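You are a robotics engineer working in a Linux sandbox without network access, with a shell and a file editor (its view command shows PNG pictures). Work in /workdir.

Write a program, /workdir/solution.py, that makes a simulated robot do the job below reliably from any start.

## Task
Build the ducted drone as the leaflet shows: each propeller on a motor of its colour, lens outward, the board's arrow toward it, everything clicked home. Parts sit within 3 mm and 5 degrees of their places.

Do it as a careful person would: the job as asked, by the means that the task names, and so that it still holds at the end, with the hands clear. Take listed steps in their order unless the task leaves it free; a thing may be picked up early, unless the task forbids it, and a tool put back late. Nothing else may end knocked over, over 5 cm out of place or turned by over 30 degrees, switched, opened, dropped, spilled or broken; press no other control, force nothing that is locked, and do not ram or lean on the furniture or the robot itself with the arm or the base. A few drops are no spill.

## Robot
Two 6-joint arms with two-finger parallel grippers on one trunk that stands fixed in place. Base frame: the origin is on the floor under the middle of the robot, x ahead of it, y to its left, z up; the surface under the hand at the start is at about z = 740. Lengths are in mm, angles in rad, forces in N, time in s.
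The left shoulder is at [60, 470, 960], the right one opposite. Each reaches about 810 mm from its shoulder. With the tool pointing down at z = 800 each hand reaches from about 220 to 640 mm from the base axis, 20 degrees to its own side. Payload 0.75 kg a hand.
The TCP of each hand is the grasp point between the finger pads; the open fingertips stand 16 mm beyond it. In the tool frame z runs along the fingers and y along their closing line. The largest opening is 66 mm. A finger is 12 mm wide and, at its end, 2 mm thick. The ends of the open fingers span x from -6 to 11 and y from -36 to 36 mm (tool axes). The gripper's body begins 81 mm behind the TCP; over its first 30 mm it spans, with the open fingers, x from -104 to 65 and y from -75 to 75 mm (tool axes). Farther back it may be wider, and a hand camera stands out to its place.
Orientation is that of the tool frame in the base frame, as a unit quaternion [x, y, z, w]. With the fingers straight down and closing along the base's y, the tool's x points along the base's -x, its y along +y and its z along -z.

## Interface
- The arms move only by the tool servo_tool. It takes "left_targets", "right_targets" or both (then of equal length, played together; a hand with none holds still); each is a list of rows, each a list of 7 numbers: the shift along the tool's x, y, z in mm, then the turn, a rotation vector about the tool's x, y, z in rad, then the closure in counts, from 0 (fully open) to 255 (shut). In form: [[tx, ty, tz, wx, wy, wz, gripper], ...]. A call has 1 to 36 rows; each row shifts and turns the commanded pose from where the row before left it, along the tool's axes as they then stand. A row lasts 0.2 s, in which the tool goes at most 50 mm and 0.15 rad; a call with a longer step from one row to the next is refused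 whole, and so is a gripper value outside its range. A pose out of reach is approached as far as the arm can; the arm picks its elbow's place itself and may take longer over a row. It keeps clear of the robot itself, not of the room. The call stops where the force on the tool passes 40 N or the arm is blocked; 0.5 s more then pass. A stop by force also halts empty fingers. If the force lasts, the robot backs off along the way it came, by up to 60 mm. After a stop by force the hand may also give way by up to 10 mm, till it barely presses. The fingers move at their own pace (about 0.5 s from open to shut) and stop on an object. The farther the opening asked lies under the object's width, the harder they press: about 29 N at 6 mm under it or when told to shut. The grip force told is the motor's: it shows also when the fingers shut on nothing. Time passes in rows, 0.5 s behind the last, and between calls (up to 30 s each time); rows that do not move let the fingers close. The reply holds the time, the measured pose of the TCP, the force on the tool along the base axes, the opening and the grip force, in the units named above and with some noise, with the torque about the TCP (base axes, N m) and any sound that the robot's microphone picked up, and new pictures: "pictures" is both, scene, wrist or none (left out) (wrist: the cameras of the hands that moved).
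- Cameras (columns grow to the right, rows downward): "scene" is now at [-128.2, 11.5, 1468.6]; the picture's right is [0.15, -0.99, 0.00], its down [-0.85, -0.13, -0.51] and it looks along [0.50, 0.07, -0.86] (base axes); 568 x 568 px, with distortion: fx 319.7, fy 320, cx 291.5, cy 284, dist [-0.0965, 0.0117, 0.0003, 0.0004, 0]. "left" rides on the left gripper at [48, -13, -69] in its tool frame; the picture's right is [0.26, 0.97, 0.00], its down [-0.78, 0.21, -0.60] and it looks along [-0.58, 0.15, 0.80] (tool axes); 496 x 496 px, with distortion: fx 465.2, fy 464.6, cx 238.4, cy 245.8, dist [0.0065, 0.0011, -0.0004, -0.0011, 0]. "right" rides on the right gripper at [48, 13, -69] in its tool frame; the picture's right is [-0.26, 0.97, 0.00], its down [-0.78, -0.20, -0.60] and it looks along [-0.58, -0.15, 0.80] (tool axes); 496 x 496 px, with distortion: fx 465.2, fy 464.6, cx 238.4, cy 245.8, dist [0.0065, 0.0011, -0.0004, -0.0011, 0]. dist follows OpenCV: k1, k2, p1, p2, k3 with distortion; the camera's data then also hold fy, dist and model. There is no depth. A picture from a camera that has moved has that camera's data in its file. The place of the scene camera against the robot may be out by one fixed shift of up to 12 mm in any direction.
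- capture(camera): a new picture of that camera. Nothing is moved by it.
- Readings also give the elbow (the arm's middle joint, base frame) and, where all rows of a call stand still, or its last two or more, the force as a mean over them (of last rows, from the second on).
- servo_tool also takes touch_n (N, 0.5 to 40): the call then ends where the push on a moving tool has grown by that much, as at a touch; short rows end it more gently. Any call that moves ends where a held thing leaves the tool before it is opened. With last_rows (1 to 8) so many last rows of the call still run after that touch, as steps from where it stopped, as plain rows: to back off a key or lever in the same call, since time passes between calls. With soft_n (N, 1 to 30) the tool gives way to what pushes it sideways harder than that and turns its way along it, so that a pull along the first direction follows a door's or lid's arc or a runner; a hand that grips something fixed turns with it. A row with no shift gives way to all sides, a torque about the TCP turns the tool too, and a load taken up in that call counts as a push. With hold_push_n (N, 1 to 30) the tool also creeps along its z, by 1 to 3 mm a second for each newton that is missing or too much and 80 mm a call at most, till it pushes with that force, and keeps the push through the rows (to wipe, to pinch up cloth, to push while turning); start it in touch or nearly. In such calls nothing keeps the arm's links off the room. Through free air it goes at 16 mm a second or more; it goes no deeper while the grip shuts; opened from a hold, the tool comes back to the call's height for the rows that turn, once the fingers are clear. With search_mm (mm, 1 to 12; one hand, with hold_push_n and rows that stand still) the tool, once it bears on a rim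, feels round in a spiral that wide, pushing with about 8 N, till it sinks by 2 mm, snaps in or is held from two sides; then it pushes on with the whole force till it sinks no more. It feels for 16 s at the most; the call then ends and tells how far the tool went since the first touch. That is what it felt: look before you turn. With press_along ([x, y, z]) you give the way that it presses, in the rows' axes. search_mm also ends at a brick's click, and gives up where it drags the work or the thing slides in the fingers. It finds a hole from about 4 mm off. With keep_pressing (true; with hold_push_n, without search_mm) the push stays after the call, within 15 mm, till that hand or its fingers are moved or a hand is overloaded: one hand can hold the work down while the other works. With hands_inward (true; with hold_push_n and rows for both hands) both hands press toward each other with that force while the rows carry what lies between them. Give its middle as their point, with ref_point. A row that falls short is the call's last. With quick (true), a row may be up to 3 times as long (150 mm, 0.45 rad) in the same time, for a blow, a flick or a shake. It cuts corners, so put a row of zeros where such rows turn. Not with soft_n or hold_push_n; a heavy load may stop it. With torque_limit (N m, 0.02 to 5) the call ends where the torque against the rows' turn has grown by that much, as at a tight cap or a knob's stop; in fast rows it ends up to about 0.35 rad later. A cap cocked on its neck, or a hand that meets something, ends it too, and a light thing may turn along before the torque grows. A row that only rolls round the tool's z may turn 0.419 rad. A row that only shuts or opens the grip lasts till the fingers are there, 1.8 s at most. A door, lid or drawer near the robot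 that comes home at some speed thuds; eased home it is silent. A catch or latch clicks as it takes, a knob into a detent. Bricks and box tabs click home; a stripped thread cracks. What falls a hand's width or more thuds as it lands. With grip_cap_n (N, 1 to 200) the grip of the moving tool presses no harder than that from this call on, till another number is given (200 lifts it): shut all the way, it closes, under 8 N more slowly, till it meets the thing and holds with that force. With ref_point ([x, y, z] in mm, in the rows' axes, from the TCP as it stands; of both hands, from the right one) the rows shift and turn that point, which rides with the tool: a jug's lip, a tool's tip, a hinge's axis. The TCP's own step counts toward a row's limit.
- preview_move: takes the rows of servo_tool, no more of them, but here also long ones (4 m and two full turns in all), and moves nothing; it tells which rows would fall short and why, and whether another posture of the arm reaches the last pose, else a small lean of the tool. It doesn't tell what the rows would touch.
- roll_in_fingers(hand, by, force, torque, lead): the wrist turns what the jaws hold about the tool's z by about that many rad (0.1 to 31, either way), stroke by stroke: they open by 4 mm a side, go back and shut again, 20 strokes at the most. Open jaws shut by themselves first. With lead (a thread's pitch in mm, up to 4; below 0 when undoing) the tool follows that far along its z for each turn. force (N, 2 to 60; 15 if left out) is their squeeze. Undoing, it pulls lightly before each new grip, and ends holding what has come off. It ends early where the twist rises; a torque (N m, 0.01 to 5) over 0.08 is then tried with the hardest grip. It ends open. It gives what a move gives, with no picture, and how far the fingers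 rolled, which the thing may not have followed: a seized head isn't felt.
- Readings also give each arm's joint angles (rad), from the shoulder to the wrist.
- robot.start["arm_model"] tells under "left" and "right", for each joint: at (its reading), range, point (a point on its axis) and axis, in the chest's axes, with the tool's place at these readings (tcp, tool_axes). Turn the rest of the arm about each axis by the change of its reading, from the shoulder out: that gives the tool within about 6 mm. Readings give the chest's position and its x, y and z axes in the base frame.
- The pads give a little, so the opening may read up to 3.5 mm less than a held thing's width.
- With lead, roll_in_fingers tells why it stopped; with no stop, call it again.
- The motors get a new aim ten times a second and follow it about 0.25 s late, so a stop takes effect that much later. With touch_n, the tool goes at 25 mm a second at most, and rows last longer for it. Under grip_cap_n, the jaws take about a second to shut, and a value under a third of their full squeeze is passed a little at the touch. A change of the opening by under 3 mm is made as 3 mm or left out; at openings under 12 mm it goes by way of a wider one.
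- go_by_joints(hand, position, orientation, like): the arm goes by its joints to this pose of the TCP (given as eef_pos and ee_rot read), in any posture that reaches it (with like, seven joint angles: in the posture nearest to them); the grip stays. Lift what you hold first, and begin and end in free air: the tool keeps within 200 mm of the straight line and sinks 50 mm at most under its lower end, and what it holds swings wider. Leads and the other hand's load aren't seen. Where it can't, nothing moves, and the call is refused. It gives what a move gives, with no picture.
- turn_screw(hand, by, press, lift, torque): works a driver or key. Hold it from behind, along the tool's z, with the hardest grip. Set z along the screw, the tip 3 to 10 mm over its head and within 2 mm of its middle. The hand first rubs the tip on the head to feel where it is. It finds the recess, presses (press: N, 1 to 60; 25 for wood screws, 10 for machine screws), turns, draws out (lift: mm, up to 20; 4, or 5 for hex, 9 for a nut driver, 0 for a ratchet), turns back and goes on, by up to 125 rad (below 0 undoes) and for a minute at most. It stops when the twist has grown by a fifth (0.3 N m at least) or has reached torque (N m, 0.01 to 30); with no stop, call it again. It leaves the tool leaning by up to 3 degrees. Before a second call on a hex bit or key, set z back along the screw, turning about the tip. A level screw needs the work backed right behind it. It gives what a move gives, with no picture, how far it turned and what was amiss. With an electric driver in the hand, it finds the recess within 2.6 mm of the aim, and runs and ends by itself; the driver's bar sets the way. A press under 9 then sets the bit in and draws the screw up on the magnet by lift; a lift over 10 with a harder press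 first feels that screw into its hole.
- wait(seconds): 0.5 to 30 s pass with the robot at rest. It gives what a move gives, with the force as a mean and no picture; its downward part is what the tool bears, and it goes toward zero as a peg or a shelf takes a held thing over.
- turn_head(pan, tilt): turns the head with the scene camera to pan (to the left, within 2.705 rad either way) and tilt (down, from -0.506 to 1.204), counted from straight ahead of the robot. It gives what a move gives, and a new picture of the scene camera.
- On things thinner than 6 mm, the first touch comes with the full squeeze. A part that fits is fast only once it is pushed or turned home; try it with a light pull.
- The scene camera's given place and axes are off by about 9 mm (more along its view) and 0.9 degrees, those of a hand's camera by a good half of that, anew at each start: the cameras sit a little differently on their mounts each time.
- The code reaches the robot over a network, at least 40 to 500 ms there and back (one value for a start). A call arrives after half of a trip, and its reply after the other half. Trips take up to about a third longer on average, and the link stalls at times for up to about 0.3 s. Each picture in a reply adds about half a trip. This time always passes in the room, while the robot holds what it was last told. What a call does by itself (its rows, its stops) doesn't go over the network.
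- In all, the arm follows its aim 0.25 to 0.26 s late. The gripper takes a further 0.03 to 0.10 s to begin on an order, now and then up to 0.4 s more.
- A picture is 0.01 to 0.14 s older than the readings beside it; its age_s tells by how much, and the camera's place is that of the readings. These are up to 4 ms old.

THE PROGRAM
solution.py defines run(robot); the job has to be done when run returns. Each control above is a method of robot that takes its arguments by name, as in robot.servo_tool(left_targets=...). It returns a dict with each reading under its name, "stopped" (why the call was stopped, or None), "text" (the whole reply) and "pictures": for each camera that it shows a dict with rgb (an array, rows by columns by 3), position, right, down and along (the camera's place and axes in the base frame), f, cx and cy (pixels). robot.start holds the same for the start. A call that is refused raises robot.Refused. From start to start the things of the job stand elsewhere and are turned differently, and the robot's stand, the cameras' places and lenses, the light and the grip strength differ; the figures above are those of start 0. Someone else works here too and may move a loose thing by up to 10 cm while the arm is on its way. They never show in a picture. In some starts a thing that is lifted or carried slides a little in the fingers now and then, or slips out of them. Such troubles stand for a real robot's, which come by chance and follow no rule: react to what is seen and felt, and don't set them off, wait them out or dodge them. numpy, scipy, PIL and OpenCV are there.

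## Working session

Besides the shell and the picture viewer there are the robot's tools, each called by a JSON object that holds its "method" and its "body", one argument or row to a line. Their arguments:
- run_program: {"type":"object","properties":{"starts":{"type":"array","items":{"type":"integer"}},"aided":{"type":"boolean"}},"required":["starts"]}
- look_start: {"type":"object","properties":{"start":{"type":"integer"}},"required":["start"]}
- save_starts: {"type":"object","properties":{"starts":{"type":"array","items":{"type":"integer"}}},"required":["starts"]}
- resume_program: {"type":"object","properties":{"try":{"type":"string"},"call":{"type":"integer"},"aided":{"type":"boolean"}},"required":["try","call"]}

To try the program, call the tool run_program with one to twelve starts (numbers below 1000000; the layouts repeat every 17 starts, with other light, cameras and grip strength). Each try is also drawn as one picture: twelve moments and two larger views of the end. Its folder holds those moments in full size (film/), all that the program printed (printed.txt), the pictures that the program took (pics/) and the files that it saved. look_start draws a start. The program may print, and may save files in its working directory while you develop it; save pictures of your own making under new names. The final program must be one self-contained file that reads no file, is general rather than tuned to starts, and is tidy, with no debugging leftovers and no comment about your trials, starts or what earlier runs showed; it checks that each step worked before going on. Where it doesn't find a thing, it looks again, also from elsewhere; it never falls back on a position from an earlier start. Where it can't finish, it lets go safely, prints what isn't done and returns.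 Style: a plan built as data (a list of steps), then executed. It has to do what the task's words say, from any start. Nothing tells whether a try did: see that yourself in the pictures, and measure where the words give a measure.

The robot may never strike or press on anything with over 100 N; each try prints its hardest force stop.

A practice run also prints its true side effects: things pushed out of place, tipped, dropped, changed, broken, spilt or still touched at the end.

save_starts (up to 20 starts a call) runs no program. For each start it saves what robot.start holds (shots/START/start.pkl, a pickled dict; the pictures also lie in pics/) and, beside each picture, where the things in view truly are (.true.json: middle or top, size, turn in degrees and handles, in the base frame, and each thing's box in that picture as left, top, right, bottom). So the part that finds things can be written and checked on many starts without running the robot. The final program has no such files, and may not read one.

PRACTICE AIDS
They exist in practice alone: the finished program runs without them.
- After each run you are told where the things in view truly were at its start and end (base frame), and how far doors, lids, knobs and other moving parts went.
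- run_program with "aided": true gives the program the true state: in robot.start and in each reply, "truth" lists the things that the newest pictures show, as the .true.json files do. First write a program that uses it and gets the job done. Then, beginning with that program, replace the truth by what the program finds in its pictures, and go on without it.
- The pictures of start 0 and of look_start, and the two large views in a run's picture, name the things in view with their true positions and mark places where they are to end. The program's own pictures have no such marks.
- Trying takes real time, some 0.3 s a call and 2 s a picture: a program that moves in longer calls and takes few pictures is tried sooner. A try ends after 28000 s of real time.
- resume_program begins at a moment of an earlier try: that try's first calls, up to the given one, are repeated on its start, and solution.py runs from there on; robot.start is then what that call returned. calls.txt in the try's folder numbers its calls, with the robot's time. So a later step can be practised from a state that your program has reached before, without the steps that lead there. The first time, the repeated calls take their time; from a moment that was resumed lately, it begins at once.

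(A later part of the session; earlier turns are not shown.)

```bash
cd /workdir; cat src/c_pictures.py src/c_s_kinds.py
```

```text
# ====================================================================== pictures
class Picture:
    """An undistorted, white-balanced picture. pose is the camera's as the robot gives it."""

    def __init__(self, data, white=None):
        self.K = np.array([[data['f'], 0, data['cx']], [0, data.get('fy', data['f']), data['cy']], [0, 0, 1.0]])
        self.focal, self.centre = self.K[[0, 1], [0, 1]], self.K[:2, 2]
        u, _, v = np.linalg.svd(np.array([data['right'], data['down'], data['along']]).T)
        self.pose = pose(u @ v, data['position'])
        distortion = np.array(data.get('dist', np.zeros(5)), float)
        rgb = cv2.undistort(np.ascontiguousarray(data['rgb']), self.K, distortion).astype(np.float32)
        self.size = np.array(rgb.shape[1::-1])
        self.white = self.colour_cast(rgb) if white is None else white
        self.rgb = cv2.GaussianBlur(rgb / self.white.astype(np.float32), (0, 0), 0.7)
        hsv = cv2.cvtColor(self.rgb / 255, cv2.COLOR_RGB2HSV)
        self.hue, self.vivid = hsv[..., 0], hsv[..., 1] * hsv[..., 2] / (hsv[..., 2] + 0.047)
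        self.maps = {PLAIN: np.log(self.rgb.mean(2) + 15)}

    @staticmethod
    def colour_cast(rgb):
        small = cv2.resize(rgb, (62, 62), interpolation=cv2.INTER_AREA).reshape(-1, 3)
        top = small.max(1)
        grey = small[(np.ptp(small, axis=1) < 0.2 * top) & (top > 50) & (top < 245)]
        return np.median(grey / grey.mean(1, keepdims=True), axis=0) if len(grey) > 50 else np.ones(3)

    def likeness(self, material):
        """How much each pixel looks like a coloured material (0 to 1); for PLAIN, the log of its brightness."""
        if material not in self.maps:
            hue, width = HUES[material]
            off = np.abs((self.hue - hue + 180) % 360 - 180)
            self.maps[material] = np.clip((self.vivid - 0.13) / 0.3, 0, 1) * np.clip(2 - off / width * 1.3, 0, 1)
        return self.maps[material]

    def project(self, points):
        return points[..., :2] / points[..., 2:] * self.focal + self.centre

    def rays(self, pixels):
        slopes = (np.asarray(pixels, float) - self.centre) / self.focal
        return np.concatenate([slopes, np.ones(slopes.shape[:-1] + (1,))], -1)

    def shows(self, point, margin=0.0):
        return point[2] > 3 and bool((np.abs(self.project(point) - self.size / 2) < self.size / 2 - margin).all())


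def sample(image, pixels):
    xy = pixels.reshape(len(pixels), -1, 2).astype(np.float32)
    values = cv2.remap(image, xy[..., 0], xy[..., 1], cv2.INTER_LINEAR, borderMode=cv2.BORDER_REPLICATE)
    return values.reshape(pixels.shape[:-1] + image.shape[2:])


class Layer:
    """Meshes given in a camera's frame, as that camera sees them."""

    def __init__(self, picture, meshes):
        self.picture = picture
        corners, planes, material = [np.zeros((0, 4, 2))], [np.zeros((0, 3))], [np.zeros(0, int)]
        for mesh in meshes:
            shown = (mesh.heights < -1e-6) & (mesh.points[mesh.quads][..., 2].min(1) > 3)
            corners.append(picture.project(mesh.points[mesh.quads[shown]]))
            planes.append(mesh.normals[shown] / mesh.heights[shown, None])
            material.append(mesh.material[shown])
        self.corners, self.planes, self.material = np.vstack(corners), np.vstack(planes), np.hstack(material)
        self.low, self.high = self.corners.min(1).astype(np.float32), self.corners.max(1).astype(np.float32)

    def behind(self, pixels):
        """Material and depth at each pixel; the table lies behind everything."""
        material, depth = np.full(len(pixels), LIGHT), np.full(len(pixels), np.inf)
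        near = np.nonzero((self.high > pixels.min(0)).all(1) & (self.low < pixels.max(0)).all(1))[0]
        x, y, low, high = *pixels.astype(np.float32).T[..., None], self.low[near], self.high[near]
        p, f = np.nonzero((x >= low[:, 0]) & (x <= high[:, 0]) & (y >= low[:, 1]) & (y <= high[:, 1]))
        a = self.corners[near[f]] - pixels[p, None]
        b = np.roll(a, -1, axis=1)
        hit = (a[..., 0] * b[..., 1] - a[..., 1] * b[..., 0] <= 1e-9).all(1)
        p, f = p[hit], near[f[hit]]
        z = 1 / (self.planes[f] * self.picture.rays(pixels[p])).sum(1)
        order = np.argsort(-z)
        material[p[order]], depth[p[order]] = self.material[f[order]], z[order]
        return material, depth

    def mask(self, materials):
        image = np.zeros(self.picture.size[::-1], np.uint8)
        for corners in self.corners[np.isin(self.material, materials)]:
            cv2.fillConvexPoly(image, np.round(np.clip(corners, -3000, 3000)).astype(np.int32), 1)
        return image


def contrast(inner, outer):
    """The map in which the border of two materials shows and the sign of the step there; (-1, 0) if in none."""
    if {inner, outer} == {YELLOW, GOLD} or inner == outer:
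        return -1, 0
    if inner in HUES or outer in HUES:
        return (inner, -1) if inner in HUES else (outer, 1)
    if inner in SHADES and outer in SHADES:
        return PLAIN, np.sign(SHADES[outer] - SHADES[inner])
    return -1, 0


CONTRASTS = np.array([[contrast(a, b) for b in range(PURPLE + 1)] for a in range(PURPLE + 1)])


class Outline:
    """Points along the borders of a mesh that should show in a picture, in front of and behind the scenery."""

    def __init__(self, mesh, scenery, spacing):
        picture = self.picture = scenery.picture
        front, materials = (mesh.heights < 0)[mesh.sides], mesh.material[mesh.sides]
        borders = (front[:, 0] != front[:, 1]) | (front.all(1) & (materials[:, 0] != materials[:, 1]))
        ends = mesh.points[mesh.edges[borders]]
        ends = ends[ends[..., 2].min(1) > 20]
        along = np.diff(picture.project(ends), axis=1)[:, 0]
        lengths = np.linalg.norm(along, axis=1)
        total = np.r_[0, np.cumsum(np.minimum(lengths, 1500))]
        marks = np.arange(spacing / 2, total[-1], spacing)
        e = np.searchsorted(total, marks) - 1
        t = (marks - total[e]) / (total[e + 1] - total[e])
        t = t * ends[e, 0, 2] / (t * ends[e, 0, 2] + (1 - t) * ends[e, 1, 2])
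        self.points = ends[e, 0] + t[:, None] * (ends[e, 1] - ends[e, 0])
        self.pixels, self.normals = picture.project(self.points), along[e, ::-1] * (-1, 1) / lengths[e, None]
        self.map = self.sign = np.zeros(len(e), int)
        self.keep(((self.pixels > 5) & (self.pixels < picture.size - 6)).all(1))
        if len(self):
            beside = np.vstack([self.pixels + side * self.normals for side in (-2.5, -0.3, 0.3, 2.5)])
            (own, own_depth), (other, other_depth) = Layer(picture, [mesh]).behind(beside), scenery.behind(beside)
            mine = (own_depth < other_depth + 3).reshape(4, -1)
            material = np.where(mine.ravel(), own, other).reshape(4, -1)
            depth = np.where(mine.ravel(), own_depth, other_depth).reshape(4, -1)
            self.map, self.sign = CONTRASTS[material[1], material[2]].T
            self.keep((depth[1:3].max(0) > 0.988 * self.points[:, 2]) & mine[1:3].any(0) & (self.map >= 0)
                      & (material[0] == material[1]) & (material[2] == material[3]))

    def __len__(self):
        return len(self.points)

    def keep(self, which):
        self.points, self.pixels, self.normals = self.points[which], self.pixels[which], self.normals[which]
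        self.map, self.sign = self.map[which], self.sign[which]

    def read(self, pixels):
        """Each point's map at its own row of pixels, signed so that it should rise along the normal."""
        values = np.zeros(pixels.shape[:-1], np.float32)
        for which in set(self.map):
            values[self.map == which] = sample(self.picture.likeness(which), pixels[self.map == which])
        return values * self.sign[:, None]

    def best_shift(self, reach):
        """The shift in pixels that lays the outline best on the picture's edges, and the score there."""
        if len(self) < 6:
            return np.zeros(2), 0.0
        self.keep(np.linspace(0, len(self) - 1, min(120, len(self))).astype(int))
        grid = float(np.clip(np.ptp(self.pixels, axis=0).max() / 30, 1.5, 3.5))
        span = np.arange(-(reach // grid), reach // grid + 1) * grid
        shifts = np.stack(np.meshgrid(span, span), -1).reshape(-1, 2)
        pixels, across = self.pixels[:, None] + shifts, 1.1 * grid * self.normals[:, None]
        rise = np.clip(self.read(pixels + across) - self.read(pixels - across), -0.2, 0.6) / 0.6
        score = np.where(self.map == PLAIN, 0.7, 1.0) @ rise / len(self)
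        best = np.argmax(score * (1 - 0.1 * (shifts ** 2).sum(1) / reach ** 2))
        return shifts[best], float(score[best])

    def find_edges(self, reach):
        """The distance along each normal to the picture's edge, and how clear that edge is (0 to 1)."""
        span = np.arange(-reach - 4, reach + 4.01, 0.5)
        values = self.read(self.pixels[:, None] + span[:, None] * self.normals[:, None])
        rise, at = np.minimum(values[:, 12:-4] - values[:, 4:-12], values[:, 14:-2] - values[:, 2:-14]), span[8:-8]
        peak = rise >= ndimage.maximum_filter1d(rise, 3, axis=1)
        best = np.argmax(peak * np.minimum(rise, 0.35 + 0.3 * rise) * np.exp(-0.5 * (at / (0.9 * reach)) ** 2), axis=1)
        offset, near = at[best], np.arange(-3, 3.01, 0.5)
        for _ in range(2):
            colours = sample(self.picture.rgb, self.pixels[:, None] + (offset[:, None] + near)[..., None] * self.normals[:, None])
            step = colours[:, -2:].mean(1) - colours[:, :2].mean(1)
            axis = step - 0.7 * step.mean(1, keepdims=True) * (self.map != PLAIN)[:, None]
            slope = np.clip(np.diff((colours * axis[:, None]).sum(2), axis=1), 0, None) ** 2
            offset = offset + slope @ (near[1:] - 0.25) / (slope.sum(1) + 1e-9)
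        return offset, np.clip((rise[np.arange(len(best)), best] - 0.08) / 0.25, 0, 1)

    def slopes(self, about):
        """How far each point moves along its normal, in pixels, for a small turn round a point and a shift."""
        normals = self.normals * self.picture.focal
        shift = np.c_[normals, -(normals * self.points[:, :2]).sum(1) / self.points[:, 2]] / self.points[:, 2:]
        return np.c_[np.cross(self.points - about, shift), shift]


Fit = namedtuple('Fit', 'pose info hits share merit')


def fit(mesh, scenery, expected, doubt, about, start):
    """Lay a mesh on the picture's edges. doubt is the covariance of its expected pose, for turns round about."""
    T, trust = start, np.linalg.inv(doubt)
    for reach in 11, 6, 4, 3:
        outline = Outline(mesh.moved(T), scenery, 6 if reach > 5 else 3.5)
        if len(outline) < 6:
            return Fit(T, np.zeros((6, 6)), 0, 0.0, 0.0)
        offset, clear = outline.find_edges(reach)
        slopes, gone, step = outline.slopes(about), twist(T @ inv(expected), about), np.zeros(6)
        for scale in np.geomspace(reach, max(0.8, reach / 5), 6):
            weight = 0.5 * clear / (1 + ((offset - slopes @ step) / scale) ** 2) ** 2 / max(1, scale / 2) ** 2
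            info = slopes.T @ (weight[:, None] * slopes)
            step = np.linalg.solve(info + trust, slopes.T @ (weight * offset) - trust @ gone)
        T = nudge(step, about) @ T
    misfit = np.abs(offset - slopes @ step)
    hit = (clear > 0.2) & (misfit < 1.5)
    merit = (np.minimum(2 * clear, 1) / (1 + misfit ** 2) - 0.4).sum()
    DEBUG.update(outline=outline, offset=np.where(clear > 0.2, offset, np.nan))  # dev
    return Fit(T, info, int(hit.sum()), float(hit.mean()), float(merit))


def first_guess(mesh, scenery, expected, doubt, about):
    """A pose near enough for a fit: the best of all shifts in the picture and of the two likeliest other changes."""
    outline, picture = Outline(mesh.moved(expected), scenery, 5), scenery.picture
    if len(outline) < 6:
        return expected
    root = np.linalg.cholesky(doubt)
    moves = outline.slopes(about) @ root
    shifts = np.linalg.solve(outline.normals.T @ outline.normals + 0.02 * len(outline) * np.eye(2), outline.normals.T @ moves)
    _, sizes, modes = np.linalg.svd((moves - outline.normals @ shifts) / np.sqrt(len(outline)), full_matrices=False)
    blur = length(shifts)
    if blur < 3 and sizes[0] < 2:
        return expected
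    ranges = [np.arange(-n, n + 1) * 4.5 / size for size in sizes[:2] for n in [min(int(0.5 * size + 0.3), 5)]]
    trials = [nudge(root @ (np.array(amounts) @ modes[:2]), about) @ expected
              for amounts in itertools.product(*ranges) if length(amounts) < 3.2]
    found = [Outline(mesh.moved(T), scenery, 5).best_shift(min(2.5 * blur + 5, 110)) for T in trials]
    best = np.argmax([score for _, score in found])
    ray = picture.rays(picture.project(about) + found[best][0])
    DEBUG.update(blur=blur, trials=len(trials))  # dev
    return pose(rot(np.cross(about / length(about), ray / length(ray)))) @ trials[best]


# ====================================================================== kinds of things
class Grasp:
    """The fingers' pose in a part's frame, the width they shut on, the opening to come with, and how poor a choice it is."""

    def __init__(self, tip, width, gap, cost):
        self.tip, self.width, self.gap, self.cost = tip, width, gap, cost

    def moved(self, T):
        return Grasp(T @ self.tip, self.width, self.gap, self.cost)

    def fits(self, gap):
        """Whether the opening read is that of fingers shut on the part."""
        return max(self.width - 4, 0.4) < gap < self.width + 2.5


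def pinches(point, width, yaws, leans, gap=None, cost=0.0):
    """Ways to pinch a part from above at a point of it."""
    return [Grasp(pointing_down(np.add(point, (0, 0, 3 * abs(np.sin(np.radians(lean))))), yaw, lean), width,
                  gap or min(width + 20, 66), cost + 0.3 * abs(lean) - 0.1 * lean)
            for yaw in yaws for lean in leans]


class Kind:
    """What is known of a kind of thing.

    It is spotted by a blob of its colour that lies at anchor and is about blob mm in radius. It looks the same after
    a turn of period degrees (0: any turn). rests are the ways it may lie, the usual one first; stand is how far above
    the parts tray's floor it is served.
    """

    def __init__(self, mesh, colour=None, blob=0.0, period=360, anchor=None, rests=(np.eye(3),), tilt=1.0, stand=0.0,
                 mistaken=(), grasps=(), holds=(), pushes=()):
        self.mesh, self.colour, self.blob, self.period = mesh, colour, blob, period
        self.rests, self.tilt, self.stand, self.mistaken = rests, tilt, stand, mistaken
        self.grasps, self.holds, self.pushes = list(grasps), list(grasps) + list(holds), list(pushes)
        self.doubt = spread((tilt, tilt, 6), (6, 6, 0.3 + tilt / 2 + stand / 2))
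        self.middle = np.array([0, 0, mesh.points[:, 2].max() / 2])
        self.radius = np.linalg.norm(mesh.points - self.middle, axis=1).max()
        self.anchor = self.middle if anchor is None else np.array(anchor, float)


LEANS = (0, 8, 16, 24, 32, 40, -8, -16, -24)
ROUND, SQUARE, ENDS, SKEW = range(0, 360, 15), (0, 90, 180, 270), (0, 180), (-20, 20, 160, 200)
UPRIGHT, OVER, SIDES = [np.eye(3)], [rx(np.pi)], [rx(np.pi / 2), rx(-np.pi / 2)]

FINGERS = Kind(fingers_shape(66))
FINGERS.middle, FINGERS.radius = np.array([0, 0, -10.0]), 30.0
PARTS_TRAY = Kind(tray_shape(145, 110, 18), SLATE, 110, 180, tilt=0.1)
DUCT_TRAY = Kind(tray_shape(125, 125, 11), SLATE, 110, 90, tilt=0.1)
CHASSIS = Kind(chassis_shape(), YELLOW, 13, anchor=(NOSE, 0, 12), tilt=0.1, mistaken=(180,),
               grasps=[g for x, y in MOTORS for g in pinches((x, y, 10), 18.4, ROUND, LEANS[:5], 34)])
BOARD = Kind(board_shape(), RED, 15, rests=UPRIGHT + OVER, stand=8, mistaken=(90, 180, 270),
             grasps=pinches((0, 0, 1.0), 29, SQUARE, LEANS), pushes=pinches((0, 0, 5.7), 0, ROUND, LEANS, 1))
CAMERA = Kind(camera_shape(), YELLOW, 14, anchor=(0, 0, 15), rests=UPRIGHT + OVER + SIDES + [ry(-np.pi / 2)],
              mistaken=(90, 180, 270), grasps=pinches((0, 0, 14), 22, ENDS, LEANS),
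              pushes=pinches((0, 0, 26), 0, ROUND, LEANS, 1))
CANOPY = Kind(canopy_shape(), WHITE, 26, 180, anchor=(0, 0, 20), rests=UPRIGHT + OVER + SIDES[:1],
              grasps=pinches((0, 0, 11), 38, ENDS, LEANS), pushes=pinches((0, 0, 19), 0, ROUND, LEANS, 1),
              holds=pinches((0, 0, 11), 38, SKEW, LEANS, 66, 30)
              + [g for x in (-30.8, 30.8) for g in pinches((x, 0, 20.5), 2.5, (90, 270), LEANS, 16, 20)])
ANTENNA = Kind(antenna_shape(), PURPLE, 10, anchor=(0, 0, 45), rests=[ry(np.radians(87)), np.eye(3)], tilt=8.0,
               grasps=pinches((0, 0, 41), 15.6, ROUND, LEANS), pushes=pinches((0, 0, 55), 0, ROUND, LEANS, 1),
               holds=[g.moved(flat(degrees=roll) @ pose(ry(np.pi / 2))) for roll in ROUND
                      for g in pinches((-22, 0, -3), 4.4, ENDS, LEANS[:3] + (-8, -16), 18)])
PROPELLERS = {colour: Kind(propeller_shape(colour, hand), colour, 22, 180, tilt=2.0, stand=8,
                           grasps=pinches((0, 0, 2), 10.7, ENDS, LEANS, 30), pushes=pinches((0, 0, 9), 0, ROUND, LEANS, 1))
              for colour, hand in ((PINK, -1), (GREEN, 1))}
DUCT = Kind(duct_shape(), BLUE, 43, 0, pushes=pinches((0, 0, 12), 20, ROUND, LEANS[:3], 66),
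            grasps=[g for yaw in ROUND for g in pinches(rz(np.radians(yaw)) @ (41.5, 0, 14), 3, (yaw - 90, yaw + 90), LEANS, 18)])
BATTERY = Kind(battery_shape(), RED, 22, 180, anchor=(0, 0, 16), rests=UPRIGHT + SIDES[:1],
               grasps=pinches((0, 0, 12), 30, ENDS, LEANS) + pinches((0, 0, 12), 58, (90, 270), LEANS, cost=15),
               holds=pinches((0, 0, 10), 30, SKEW, LEANS, 60, 30), pushes=pinches((0, 0, 24), 0, ROUND, LEANS, 1))
```

```bash
cd /workdir; cat src/d_robot.py
```

```text
# ====================================================================== the robot
class Filter:
    """A Kalman filter over named groups of six small unknowns."""

    def __init__(self):
        self.slots, self.x, self.P = {}, np.zeros(0), np.zeros((0, 0))

    def __getitem__(self, key):
        return self.x[self.slots[key]]

    def reset(self, key, covariance):
        if key not in self.slots:
            self.slots[key] = slice(len(self.x), len(self.x) + 6)
            self.x, self.P = np.pad(self.x, (0, 6)), np.pad(self.P, (0, 6))
        self.loosen(key, covariance, keep=0.0)

    def loosen(self, key, covariance, keep=1.0):
        slot = self.slots[key]
        self.x[slot] *= keep
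        self.P[slot] *= keep
        self.P[:, slot] *= keep
        self.P[slot, slot] += covariance

    def rows(self, terms):
        H = np.zeros((6, len(self.x)))
        for key, slopes in terms:
            H[:, self.slots[key]] += slopes
        return H

    def update(self, H, noise, info, residual):
        """Take in a fit that was made under this filter's prior; residual() tells how far it lies from the estimate."""
        S = H @ self.P @ H.T + noise
        gain, left_over = self.P @ H.T @ np.linalg.inv(S), noise @ np.linalg.solve(S, residual())
        for _ in range(3):
            self.x += gain @ (residual() - left_over)
        across = H @ self.P
        self.P -= across.T @ np.linalg.solve(np.eye(6) + info @ S, info) @ across
        self.P = (self.P + self.P.T) / 2


class Thing:
    """A thing whose pose is estimated: in the base frame, or in the hand that holds it."""

    def __init__(self, name, kind, beliefs, side=0):
        self.name, self.kind, self.beliefs = name, kind, beliefs
        self.mesh, self.cloud = kind.mesh, kind.mesh.cloud()
        self.holder = self.guess = self.seat = self.clicks = None
        self.last = np.array([450, 280 * side, TABLE])

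    def lose(self):
        """Forget the pose, but keep where to begin looking."""
        self.last = np.r_[self.middle[:2], TABLE]
        self.holder = self.guess = None

    def put(self, T, doubt, holder=None):
        """Start anew from a pose in the base frame; doubt is given in the holder's axes."""
        self.holder, self.guess = holder, T if holder is None else inv(holder.tip) @ T
        self.beliefs.reset(self.name, doubt)

    @property
    def local(self):
        return nudge(self.beliefs[self.name], apply(self.guess, self.kind.middle)) @ self.guess

    @property
    def pose(self):
        return self.local if self.holder is None else self.holder.tip @ self.local

    @property
    def middle(self):
        return apply(self.pose, self.kind.middle)

    def slopes(self, point):
        if self.holder is None:
            return [(self.name, lever(np.eye(3), self.middle, point))]
        return [(self.name, lever(self.holder.tip[:3, :3], self.middle, point))] + self.holder.slopes(point)


class Head:
    """The scene camera."""

    def __init__(self, robot, beliefs):
        self.robot, self.beliefs, self.picture, self.angles = robot, beliefs, None, None

    def look(self, pan, tilt):
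        if self.angles == (pan, tilt):
            reply = self.robot.capture(camera='scene')
        else:
            reply, self.angles = self.robot.turn_head(pan=pan, tilt=tilt), (pan, tilt)
            self.beliefs.reset('head', spread(0.8, 10))
        self.picture = Picture(reply['pictures']['scene'], self.picture and self.picture.white)

    @property
    def camera(self):
        return self.picture.pose @ nudge(self.beliefs['head'])

    def camera_slopes(self, point):
        return [('head', lever(self.camera[:3, :3], self.camera[:3, 3], point))]


class Arm:
    """One arm. Its joints are waist, shoulder, elbow, roll, wrist and twist; q holds their readings."""

    ELBOW, FOREARM, HAND, TIP = np.array([59.55, 0, 300]), 300.0, 199.7, flat(2.5, 0, 16)
    LOW, HIGH = np.array([-2.6, -1.0, 0.4, -2.8, 0.25, -2.9]), np.array([2.6, 1.15, 2.85, 2.8, 2.1, 2.9])
    STIFFNESS = np.array([150, 265, 227, 40, 100, 20]) * 1e3
    SLACK, SCATTER = np.array([1, 7, 4, 1, 3, 1]) / 1000, np.array([1.6, 4, 5, 2.5, 4.5, 3]) / 1000
    DRIFT = spread(0.35, 1.0)

    def __init__(self, robot, side, beliefs):
        self.robot, self.side, self.beliefs, start = robot, side, beliefs, robot.start
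        self.shoulder = np.add(start['arm_model'][side]['point'][1], (0, 0, start['chest position'][2]))
        self.signs = np.array([-1, 1, 1, -1, 1, -1] if side == 'left' else [1] * 6)
        self.read(start)
        self.picture = Picture(start['pictures'][side])
        self.picture.fresh = False
        self.mount = inv(self.forward(self.q)[0] @ self.TIP) @ self.picture.pose
        self.aim, self.closure, self.clicks, self.grasp = self.forward(self.q)[0], 0, 0, None
        self.way, self.learned = np.ones(6), {1: np.zeros(6), -1: np.zeros(6)}
        beliefs.reset(side + ' joints', np.diag(np.radians([1, 1, 1, 2, 2, 4]) ** 2))
        beliefs.reset(side + ' tool', spread(0.7, 2))
        beliefs.reset(side + ' drift', self.DRIFT)
        beliefs.reset(side + ' mount', spread(0.35, (3.5, 3.5, 8)))
        self.fingers = Thing(side + ' fingers', FINGERS, beliefs)
        self.fingers.put(self.tip, spread(0.05, 0.05), self)

    # ---- kinematics
    def forward(self, q):
        """The TCP's pose at these joint angles, and its turn and shift for each joint's turn."""
        waist = rz(q[0])
        upper = waist @ ry(q[1])
        fore = upper @ ry(q[2] - np.pi / 2)
        rolled = fore @ rx(q[3])
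        hand = rolled @ ry(q[4])
        elbow = self.shoulder + upper @ self.ELBOW
        wrist = elbow + fore[:, 0] * self.FOREARM
        tcp = wrist + hand[:, 0] * self.HAND
        axes = np.array([UP, waist[:, 1], waist[:, 1], fore[:, 0], rolled[:, 1], hand[:, 0]])
        arms = tcp - np.array([self.shoulder, self.shoulder, elbow, wrist, wrist, wrist])
        return pose(hand @ rx(q[5]) @ ry(np.pi / 2), tcp), np.vstack([axes.T, np.cross(axes, arms).T])

    def inverse(self, tcp):
        """Joint angles for one TCP pose or a stack of them; NaN where it is too far."""
        x, y, z = np.moveaxis(tcp[..., :3, 3] - self.HAND * tcp[..., :3, 2] - self.shoulder, -1, 0)
        out, upper, fore = np.hypot(x, y), length(self.ELBOW), self.FOREARM
        far, bend = np.hypot(out, z), np.arctan2(self.ELBOW[0], self.ELBOW[2])
        far = np.where((far < upper + fore - 0.5) & (far > 50), far, np.nan)
        waist = np.arctan2(y, x)
        shoulder = np.arctan2(out, z) - np.arccos((upper ** 2 + far ** 2 - fore ** 2) / (2 * upper * far)) - bend
        elbow = np.pi - np.arccos((upper ** 2 + fore ** 2 - far ** 2) / (2 * upper * fore)) + bend
        c, s, cp, sp = np.cos(waist), np.sin(waist), np.sin(shoulder + elbow), -np.cos(shoulder + elbow)
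        axes = np.stack([c * cp, s * cp, -sp, -s, c, 0 * c, c * sp, s * sp, cp], -1).reshape(np.shape(c) + (3, 3))
        M = axes @ tcp[..., :3, :3]
        return np.stack([waist, shoulder, elbow, np.arctan2(M[..., 1, 2], -M[..., 2, 2]),
                         np.arccos(np.clip(M[..., 0, 2], -1, 1)), np.arctan2(M[..., 0, 1], -M[..., 0, 0])], -1)

    @property
    def extra(self):
        return self.TIP @ nudge(self.beliefs[self.side + ' tool'] + self.beliefs[self.side + ' drift'])

    def tip_at(self, q):
        return self.forward(q + self.beliefs[self.side + ' joints'])[0] @ self.extra

    def solve(self, tip):
        """The readings at which the fingertips truly have this pose."""
        return self.inverse(tip @ inv(self.extra)) - self.beliefs[self.side + ' joints']

    def allows(self, q):
        return ((q > self.LOW) & (q < self.HIGH)).all(-1)

    def strain(self, tips):
        """How awkward poses are for the arm: 0 if easy, infinite if it can't take them."""
        q = self.solve(tips)
        near = np.clip(1 - np.minimum(q - self.LOW, self.HIGH - q) / (0.3, 0.2, 0.45, 0.5, 0.25, 0.5), 0, 1)
        return np.where(self.allows(q), near ** 2 @ (30, 30, 40, 30, 30, 30) + np.abs(q[..., 5]), np.inf)

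    @property
    def tip(self):
        return self.tip_at(self.q)

    @property
    def camera(self):
        return self.tip @ self.mount @ nudge(self.beliefs[self.side + ' mount'])

    def slopes(self, point):
        tcp, jacobian = self.forward(self.q + self.beliefs[self.side + ' joints'])
        tip = tcp @ self.extra
        local = lever(tip[:3, :3], tip[:3, 3], point)
        return [(self.side + ' joints', lever(np.eye(3), tcp[:3, 3], point) @ jacobian),
                (self.side + ' tool', local), (self.side + ' drift', local)]

    def sees(self, point, margin):
        return self.picture.fresh and self.picture.shows(apply(inv(self.camera), point), margin)

    def swung(self, q, rise):
        """The readings at which the shoulder alone has raised the hand by so much."""
        return q + np.eye(6)[1] * rise / self.forward(q)[1][5, 1]

    def camera_slopes(self, point):
        camera = self.camera
        return self.slopes(point) + [(self.side + ' mount', lever(camera[:3, :3], camera[:3, 3], point))]

    # ---- readings
    def read(self, reply):
        """Take in a reply; the TCP's position sharpens the rounded joint angles."""
        q = np.array(reply[self.side + '_joint angles'])[[0, 1, 3, 4, 5, 6]] * self.signs
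        tcp, jacobian = self.forward(q)
        told = pose(Rotation.from_quat(reply[self.side + '_ee_rot']).as_matrix(), reply[self.side + '_eef_pos'])
        weights = np.repeat([1000, 12], 3)
        rows = np.vstack([weights[:, None] * jacobian, 2000 * np.eye(6)])
        self.q = q + np.linalg.lstsq(rows, np.r_[weights * twist(told @ inv(tcp), tcp[:3, 3]), np.zeros(6)], rcond=None)[0]
        self.gap, self.stopped = reply[self.side + '_grip_width'], reply['stopped']
        self.force = np.array(reply[self.side + '_ft_force'])

    def take(self, reply):
        before = self.q
        self.read(reply)
        keep = np.exp(-length(self.q - before) / 0.7 - 0.003)
        self.beliefs.loosen(self.side + ' drift', (1 - keep ** 2) * self.DRIFT, keep)
        self.clicks += any(sound in str(reply.get('heard')) for sound in ('snap', 'click'))
        self.picture.fresh = self.side in reply.get('pictures', {})
        if self.picture.fresh:
            self.picture = Picture(reply['pictures'][self.side], self.picture.white)
            self.picture.fresh = True
        self.fingers.mesh = fingers_shape(self.gap)
        if self.stopped:
            self.aim = self.forward(self.q)[0]

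    # ---- moves
    def lag(self, q, way):
        """How far each joint comes to rest from its aim after turning the given way (-1 to 1)."""
        load = np.sin(q[1] + 0.2) + 0.7 * np.sin(q[1] + q[2])
        rising = np.array([-3, 4, -1, -4, -8, -5]) / 1000 + self.learned[1]
        falling = np.array([3, 12 + 21 * load, 17, 4, 4, 5]) / 1000 + self.learned[-1]
        return falling + (rising - falling) * (1 + way) / 2

    def send(self, aims, still=0, look=False, **limits):
        """Lead the motors' aim through these joint angles, a row for each."""
        rows = []
        for q in aims:
            start, end = self.aim, self.forward(q)[0]
            turn, shift = rotvec(start[:3, :3].T @ end[:3, :3]), end[:3, 3] - start[:3, 3]
            n = int(max(length(turn) / 0.148, length(shift) / 49)) + 1
            rows += [[*((start[:3, :3] @ rot(turn * i / n)).T @ shift / n), *(turn / n)] for i in range(n)]
            self.aim = end
        rows = [[*map(float, row), self.closure] for row in rows + [[0] * 6] * still]
        while rows:
            pictures = 'wrist' if look and len(rows) <= 36 else 'none'
            self.take(self.robot.servo_tool(**{self.side + '_targets': rows[:36]}, pictures=pictures, **limits))
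            rows = [] if self.stopped else rows[36:]

    def follow(self, path, trust=0.4, **options):
        """Move through these joint readings, leading each joint by its lag, and learn the lag anew.

        A joint that is to stay has its aim drawn back a little, so that it does not slip on.
        """
        start, way = self.q, np.zeros(6)
        idle, aims = self.inverse(self.aim) - self.way * self.SLACK, []
        for i, q in enumerate(path):
            ahead = path[min(i + 1, len(path) - 1)] - (path[i - 2] if i > 1 else start)
            way = np.where(np.abs(ahead) > 0.001, np.sign(ahead), way)
            aims.append(np.where(way == 0, idle + q - start, q - self.lag(q, way)))
        self.send(aims, **options)
        self.way = way
        for sign in 1, -1:
            surprise = np.clip(self.q - path[-1], -0.012, 0.012) * (way == sign) * (not self.stopped)
            self.learned[sign] = np.clip(self.learned[sign] + trust * surprise, -0.015, 0.015)

    def route(self, start, goal, speed):
        """Joint readings from start to the pose goal, a row apart, with the fingertips on a straight line."""
        end, origin = self.solve(goal), self.tip_at(start)[:3, 3]
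        if not self.allows(end):
            raise Setback(f'the {self.side} arm cannot reach')
        rows = max(length(goal[:3, 3] - origin) / speed, np.abs(end - start).max() / 0.12)
        time = np.linspace(0, 1, int(1.25 * rows + 2.5) + 1)[1:]
        share = 0.5 * time + 0.25 * (1 - np.cos(np.pi * time))
        blended = start + share[:, None] * (end - start)
        tips = np.array([self.tip_at(q) for q in blended])
        tips[:, :3, 3] = origin + share[:, None] * (goal[:3, 3] - origin)
        straight = self.solve(tips)
        smooth = self.allows(straight[len(share) // 4:]).all() and np.abs(straight - blended).max() < 0.6
        return list(straight if smooth else blended)

    def move(self, *goals, speed=40.0, **options):
        """Go through these poses in free air."""
        path = [self.q]
        for goal in goals:
            path += self.route(path[-1], goal, speed)
        self.follow(path[1:], **options)
        if self.stopped:
            raise Setback(f'the {self.side} arm was stopped: {self.stopped}')

    def trim(self, goal, point, slack, tries=5):
        """Bring the hand nearer to goal() with those joints that promise most; slack is the spread allowed at point."""
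        weights = np.diag(slack) ** -0.5
        for _ in range(tries):
            error = weights * twist(goal() @ inv(self.tip), point)
            if np.abs(error).max() < 1:
                return
            jacobian, options = weights[:, None] * self.slopes(point)[0][1], []
            for used in list(itertools.product((0, 1), repeat=6))[1:]:
                J = jacobian * used
                step = np.linalg.solve(J.T @ J + 300 * np.eye(6), J.T @ error)
                left_over = ((error - J @ step) ** 2).sum() + ((J * self.SCATTER) ** 2).sum() / 3
                options.append((left_over + 99 * (np.abs(step).max() < 0.002), step))
            step = min(options, key=lambda option: option[0])[1]
            q0, w0 = self.q, self.way  # dev
            self.follow([self.q + step * 0.6, self.q + step], trust=0.5, still=1)
            note('   trim', error / weights * DEG, 'way', w0.astype(int), 'ask', np.round(1000 * step, 1), 'got', np.round(1000 * (self.q - q0), 1))  # dev

    def press(self, point, force, rows=4, **options):
        """Press straight down on a point by leading each joint as far as its softness asks."""
        lead = self.slopes(point)[0][1][5] * -force / self.STIFFNESS
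        start = self.inverse(self.aim)
        end = np.where(np.abs(lead) > 0.003, self.q + lead - self.lag(self.q, np.sign(lead)), start)
        self.send([start + (end - start) * (i + 1) / rows for i in range(rows)], **options)

    def relax(self):
        """Stop pressing, without a move."""
        self.send([self.q - self.lag(self.q, 0)])
        self.way = np.zeros(6)

    def look(self):
        self.send([], still=1, look=True)

    def ask_gap(self, gap):
        """Set the opening that the fingers take during the next rows."""
        self.closure = int(np.clip(round(255 * (1 - gap / 66)), 0, 255))

    def set_gap(self, gap, **options):
        self.ask_gap(gap)
        self.send([], still=3, **options)

    def jump(self, tip):
        """Go to a pose by the joints, which also makes the motors' aim known."""
        q = self.solve(tip)
        self.aim = self.forward(q - self.lag(q, 0))[0]
        self.take(self.robot.go_by_joints(hand=self.side, position=self.aim[:3, 3].tolist(),
                                          orientation=Rotation.from_matrix(self.aim[:3, :3]).as_quat().tolist()))
```

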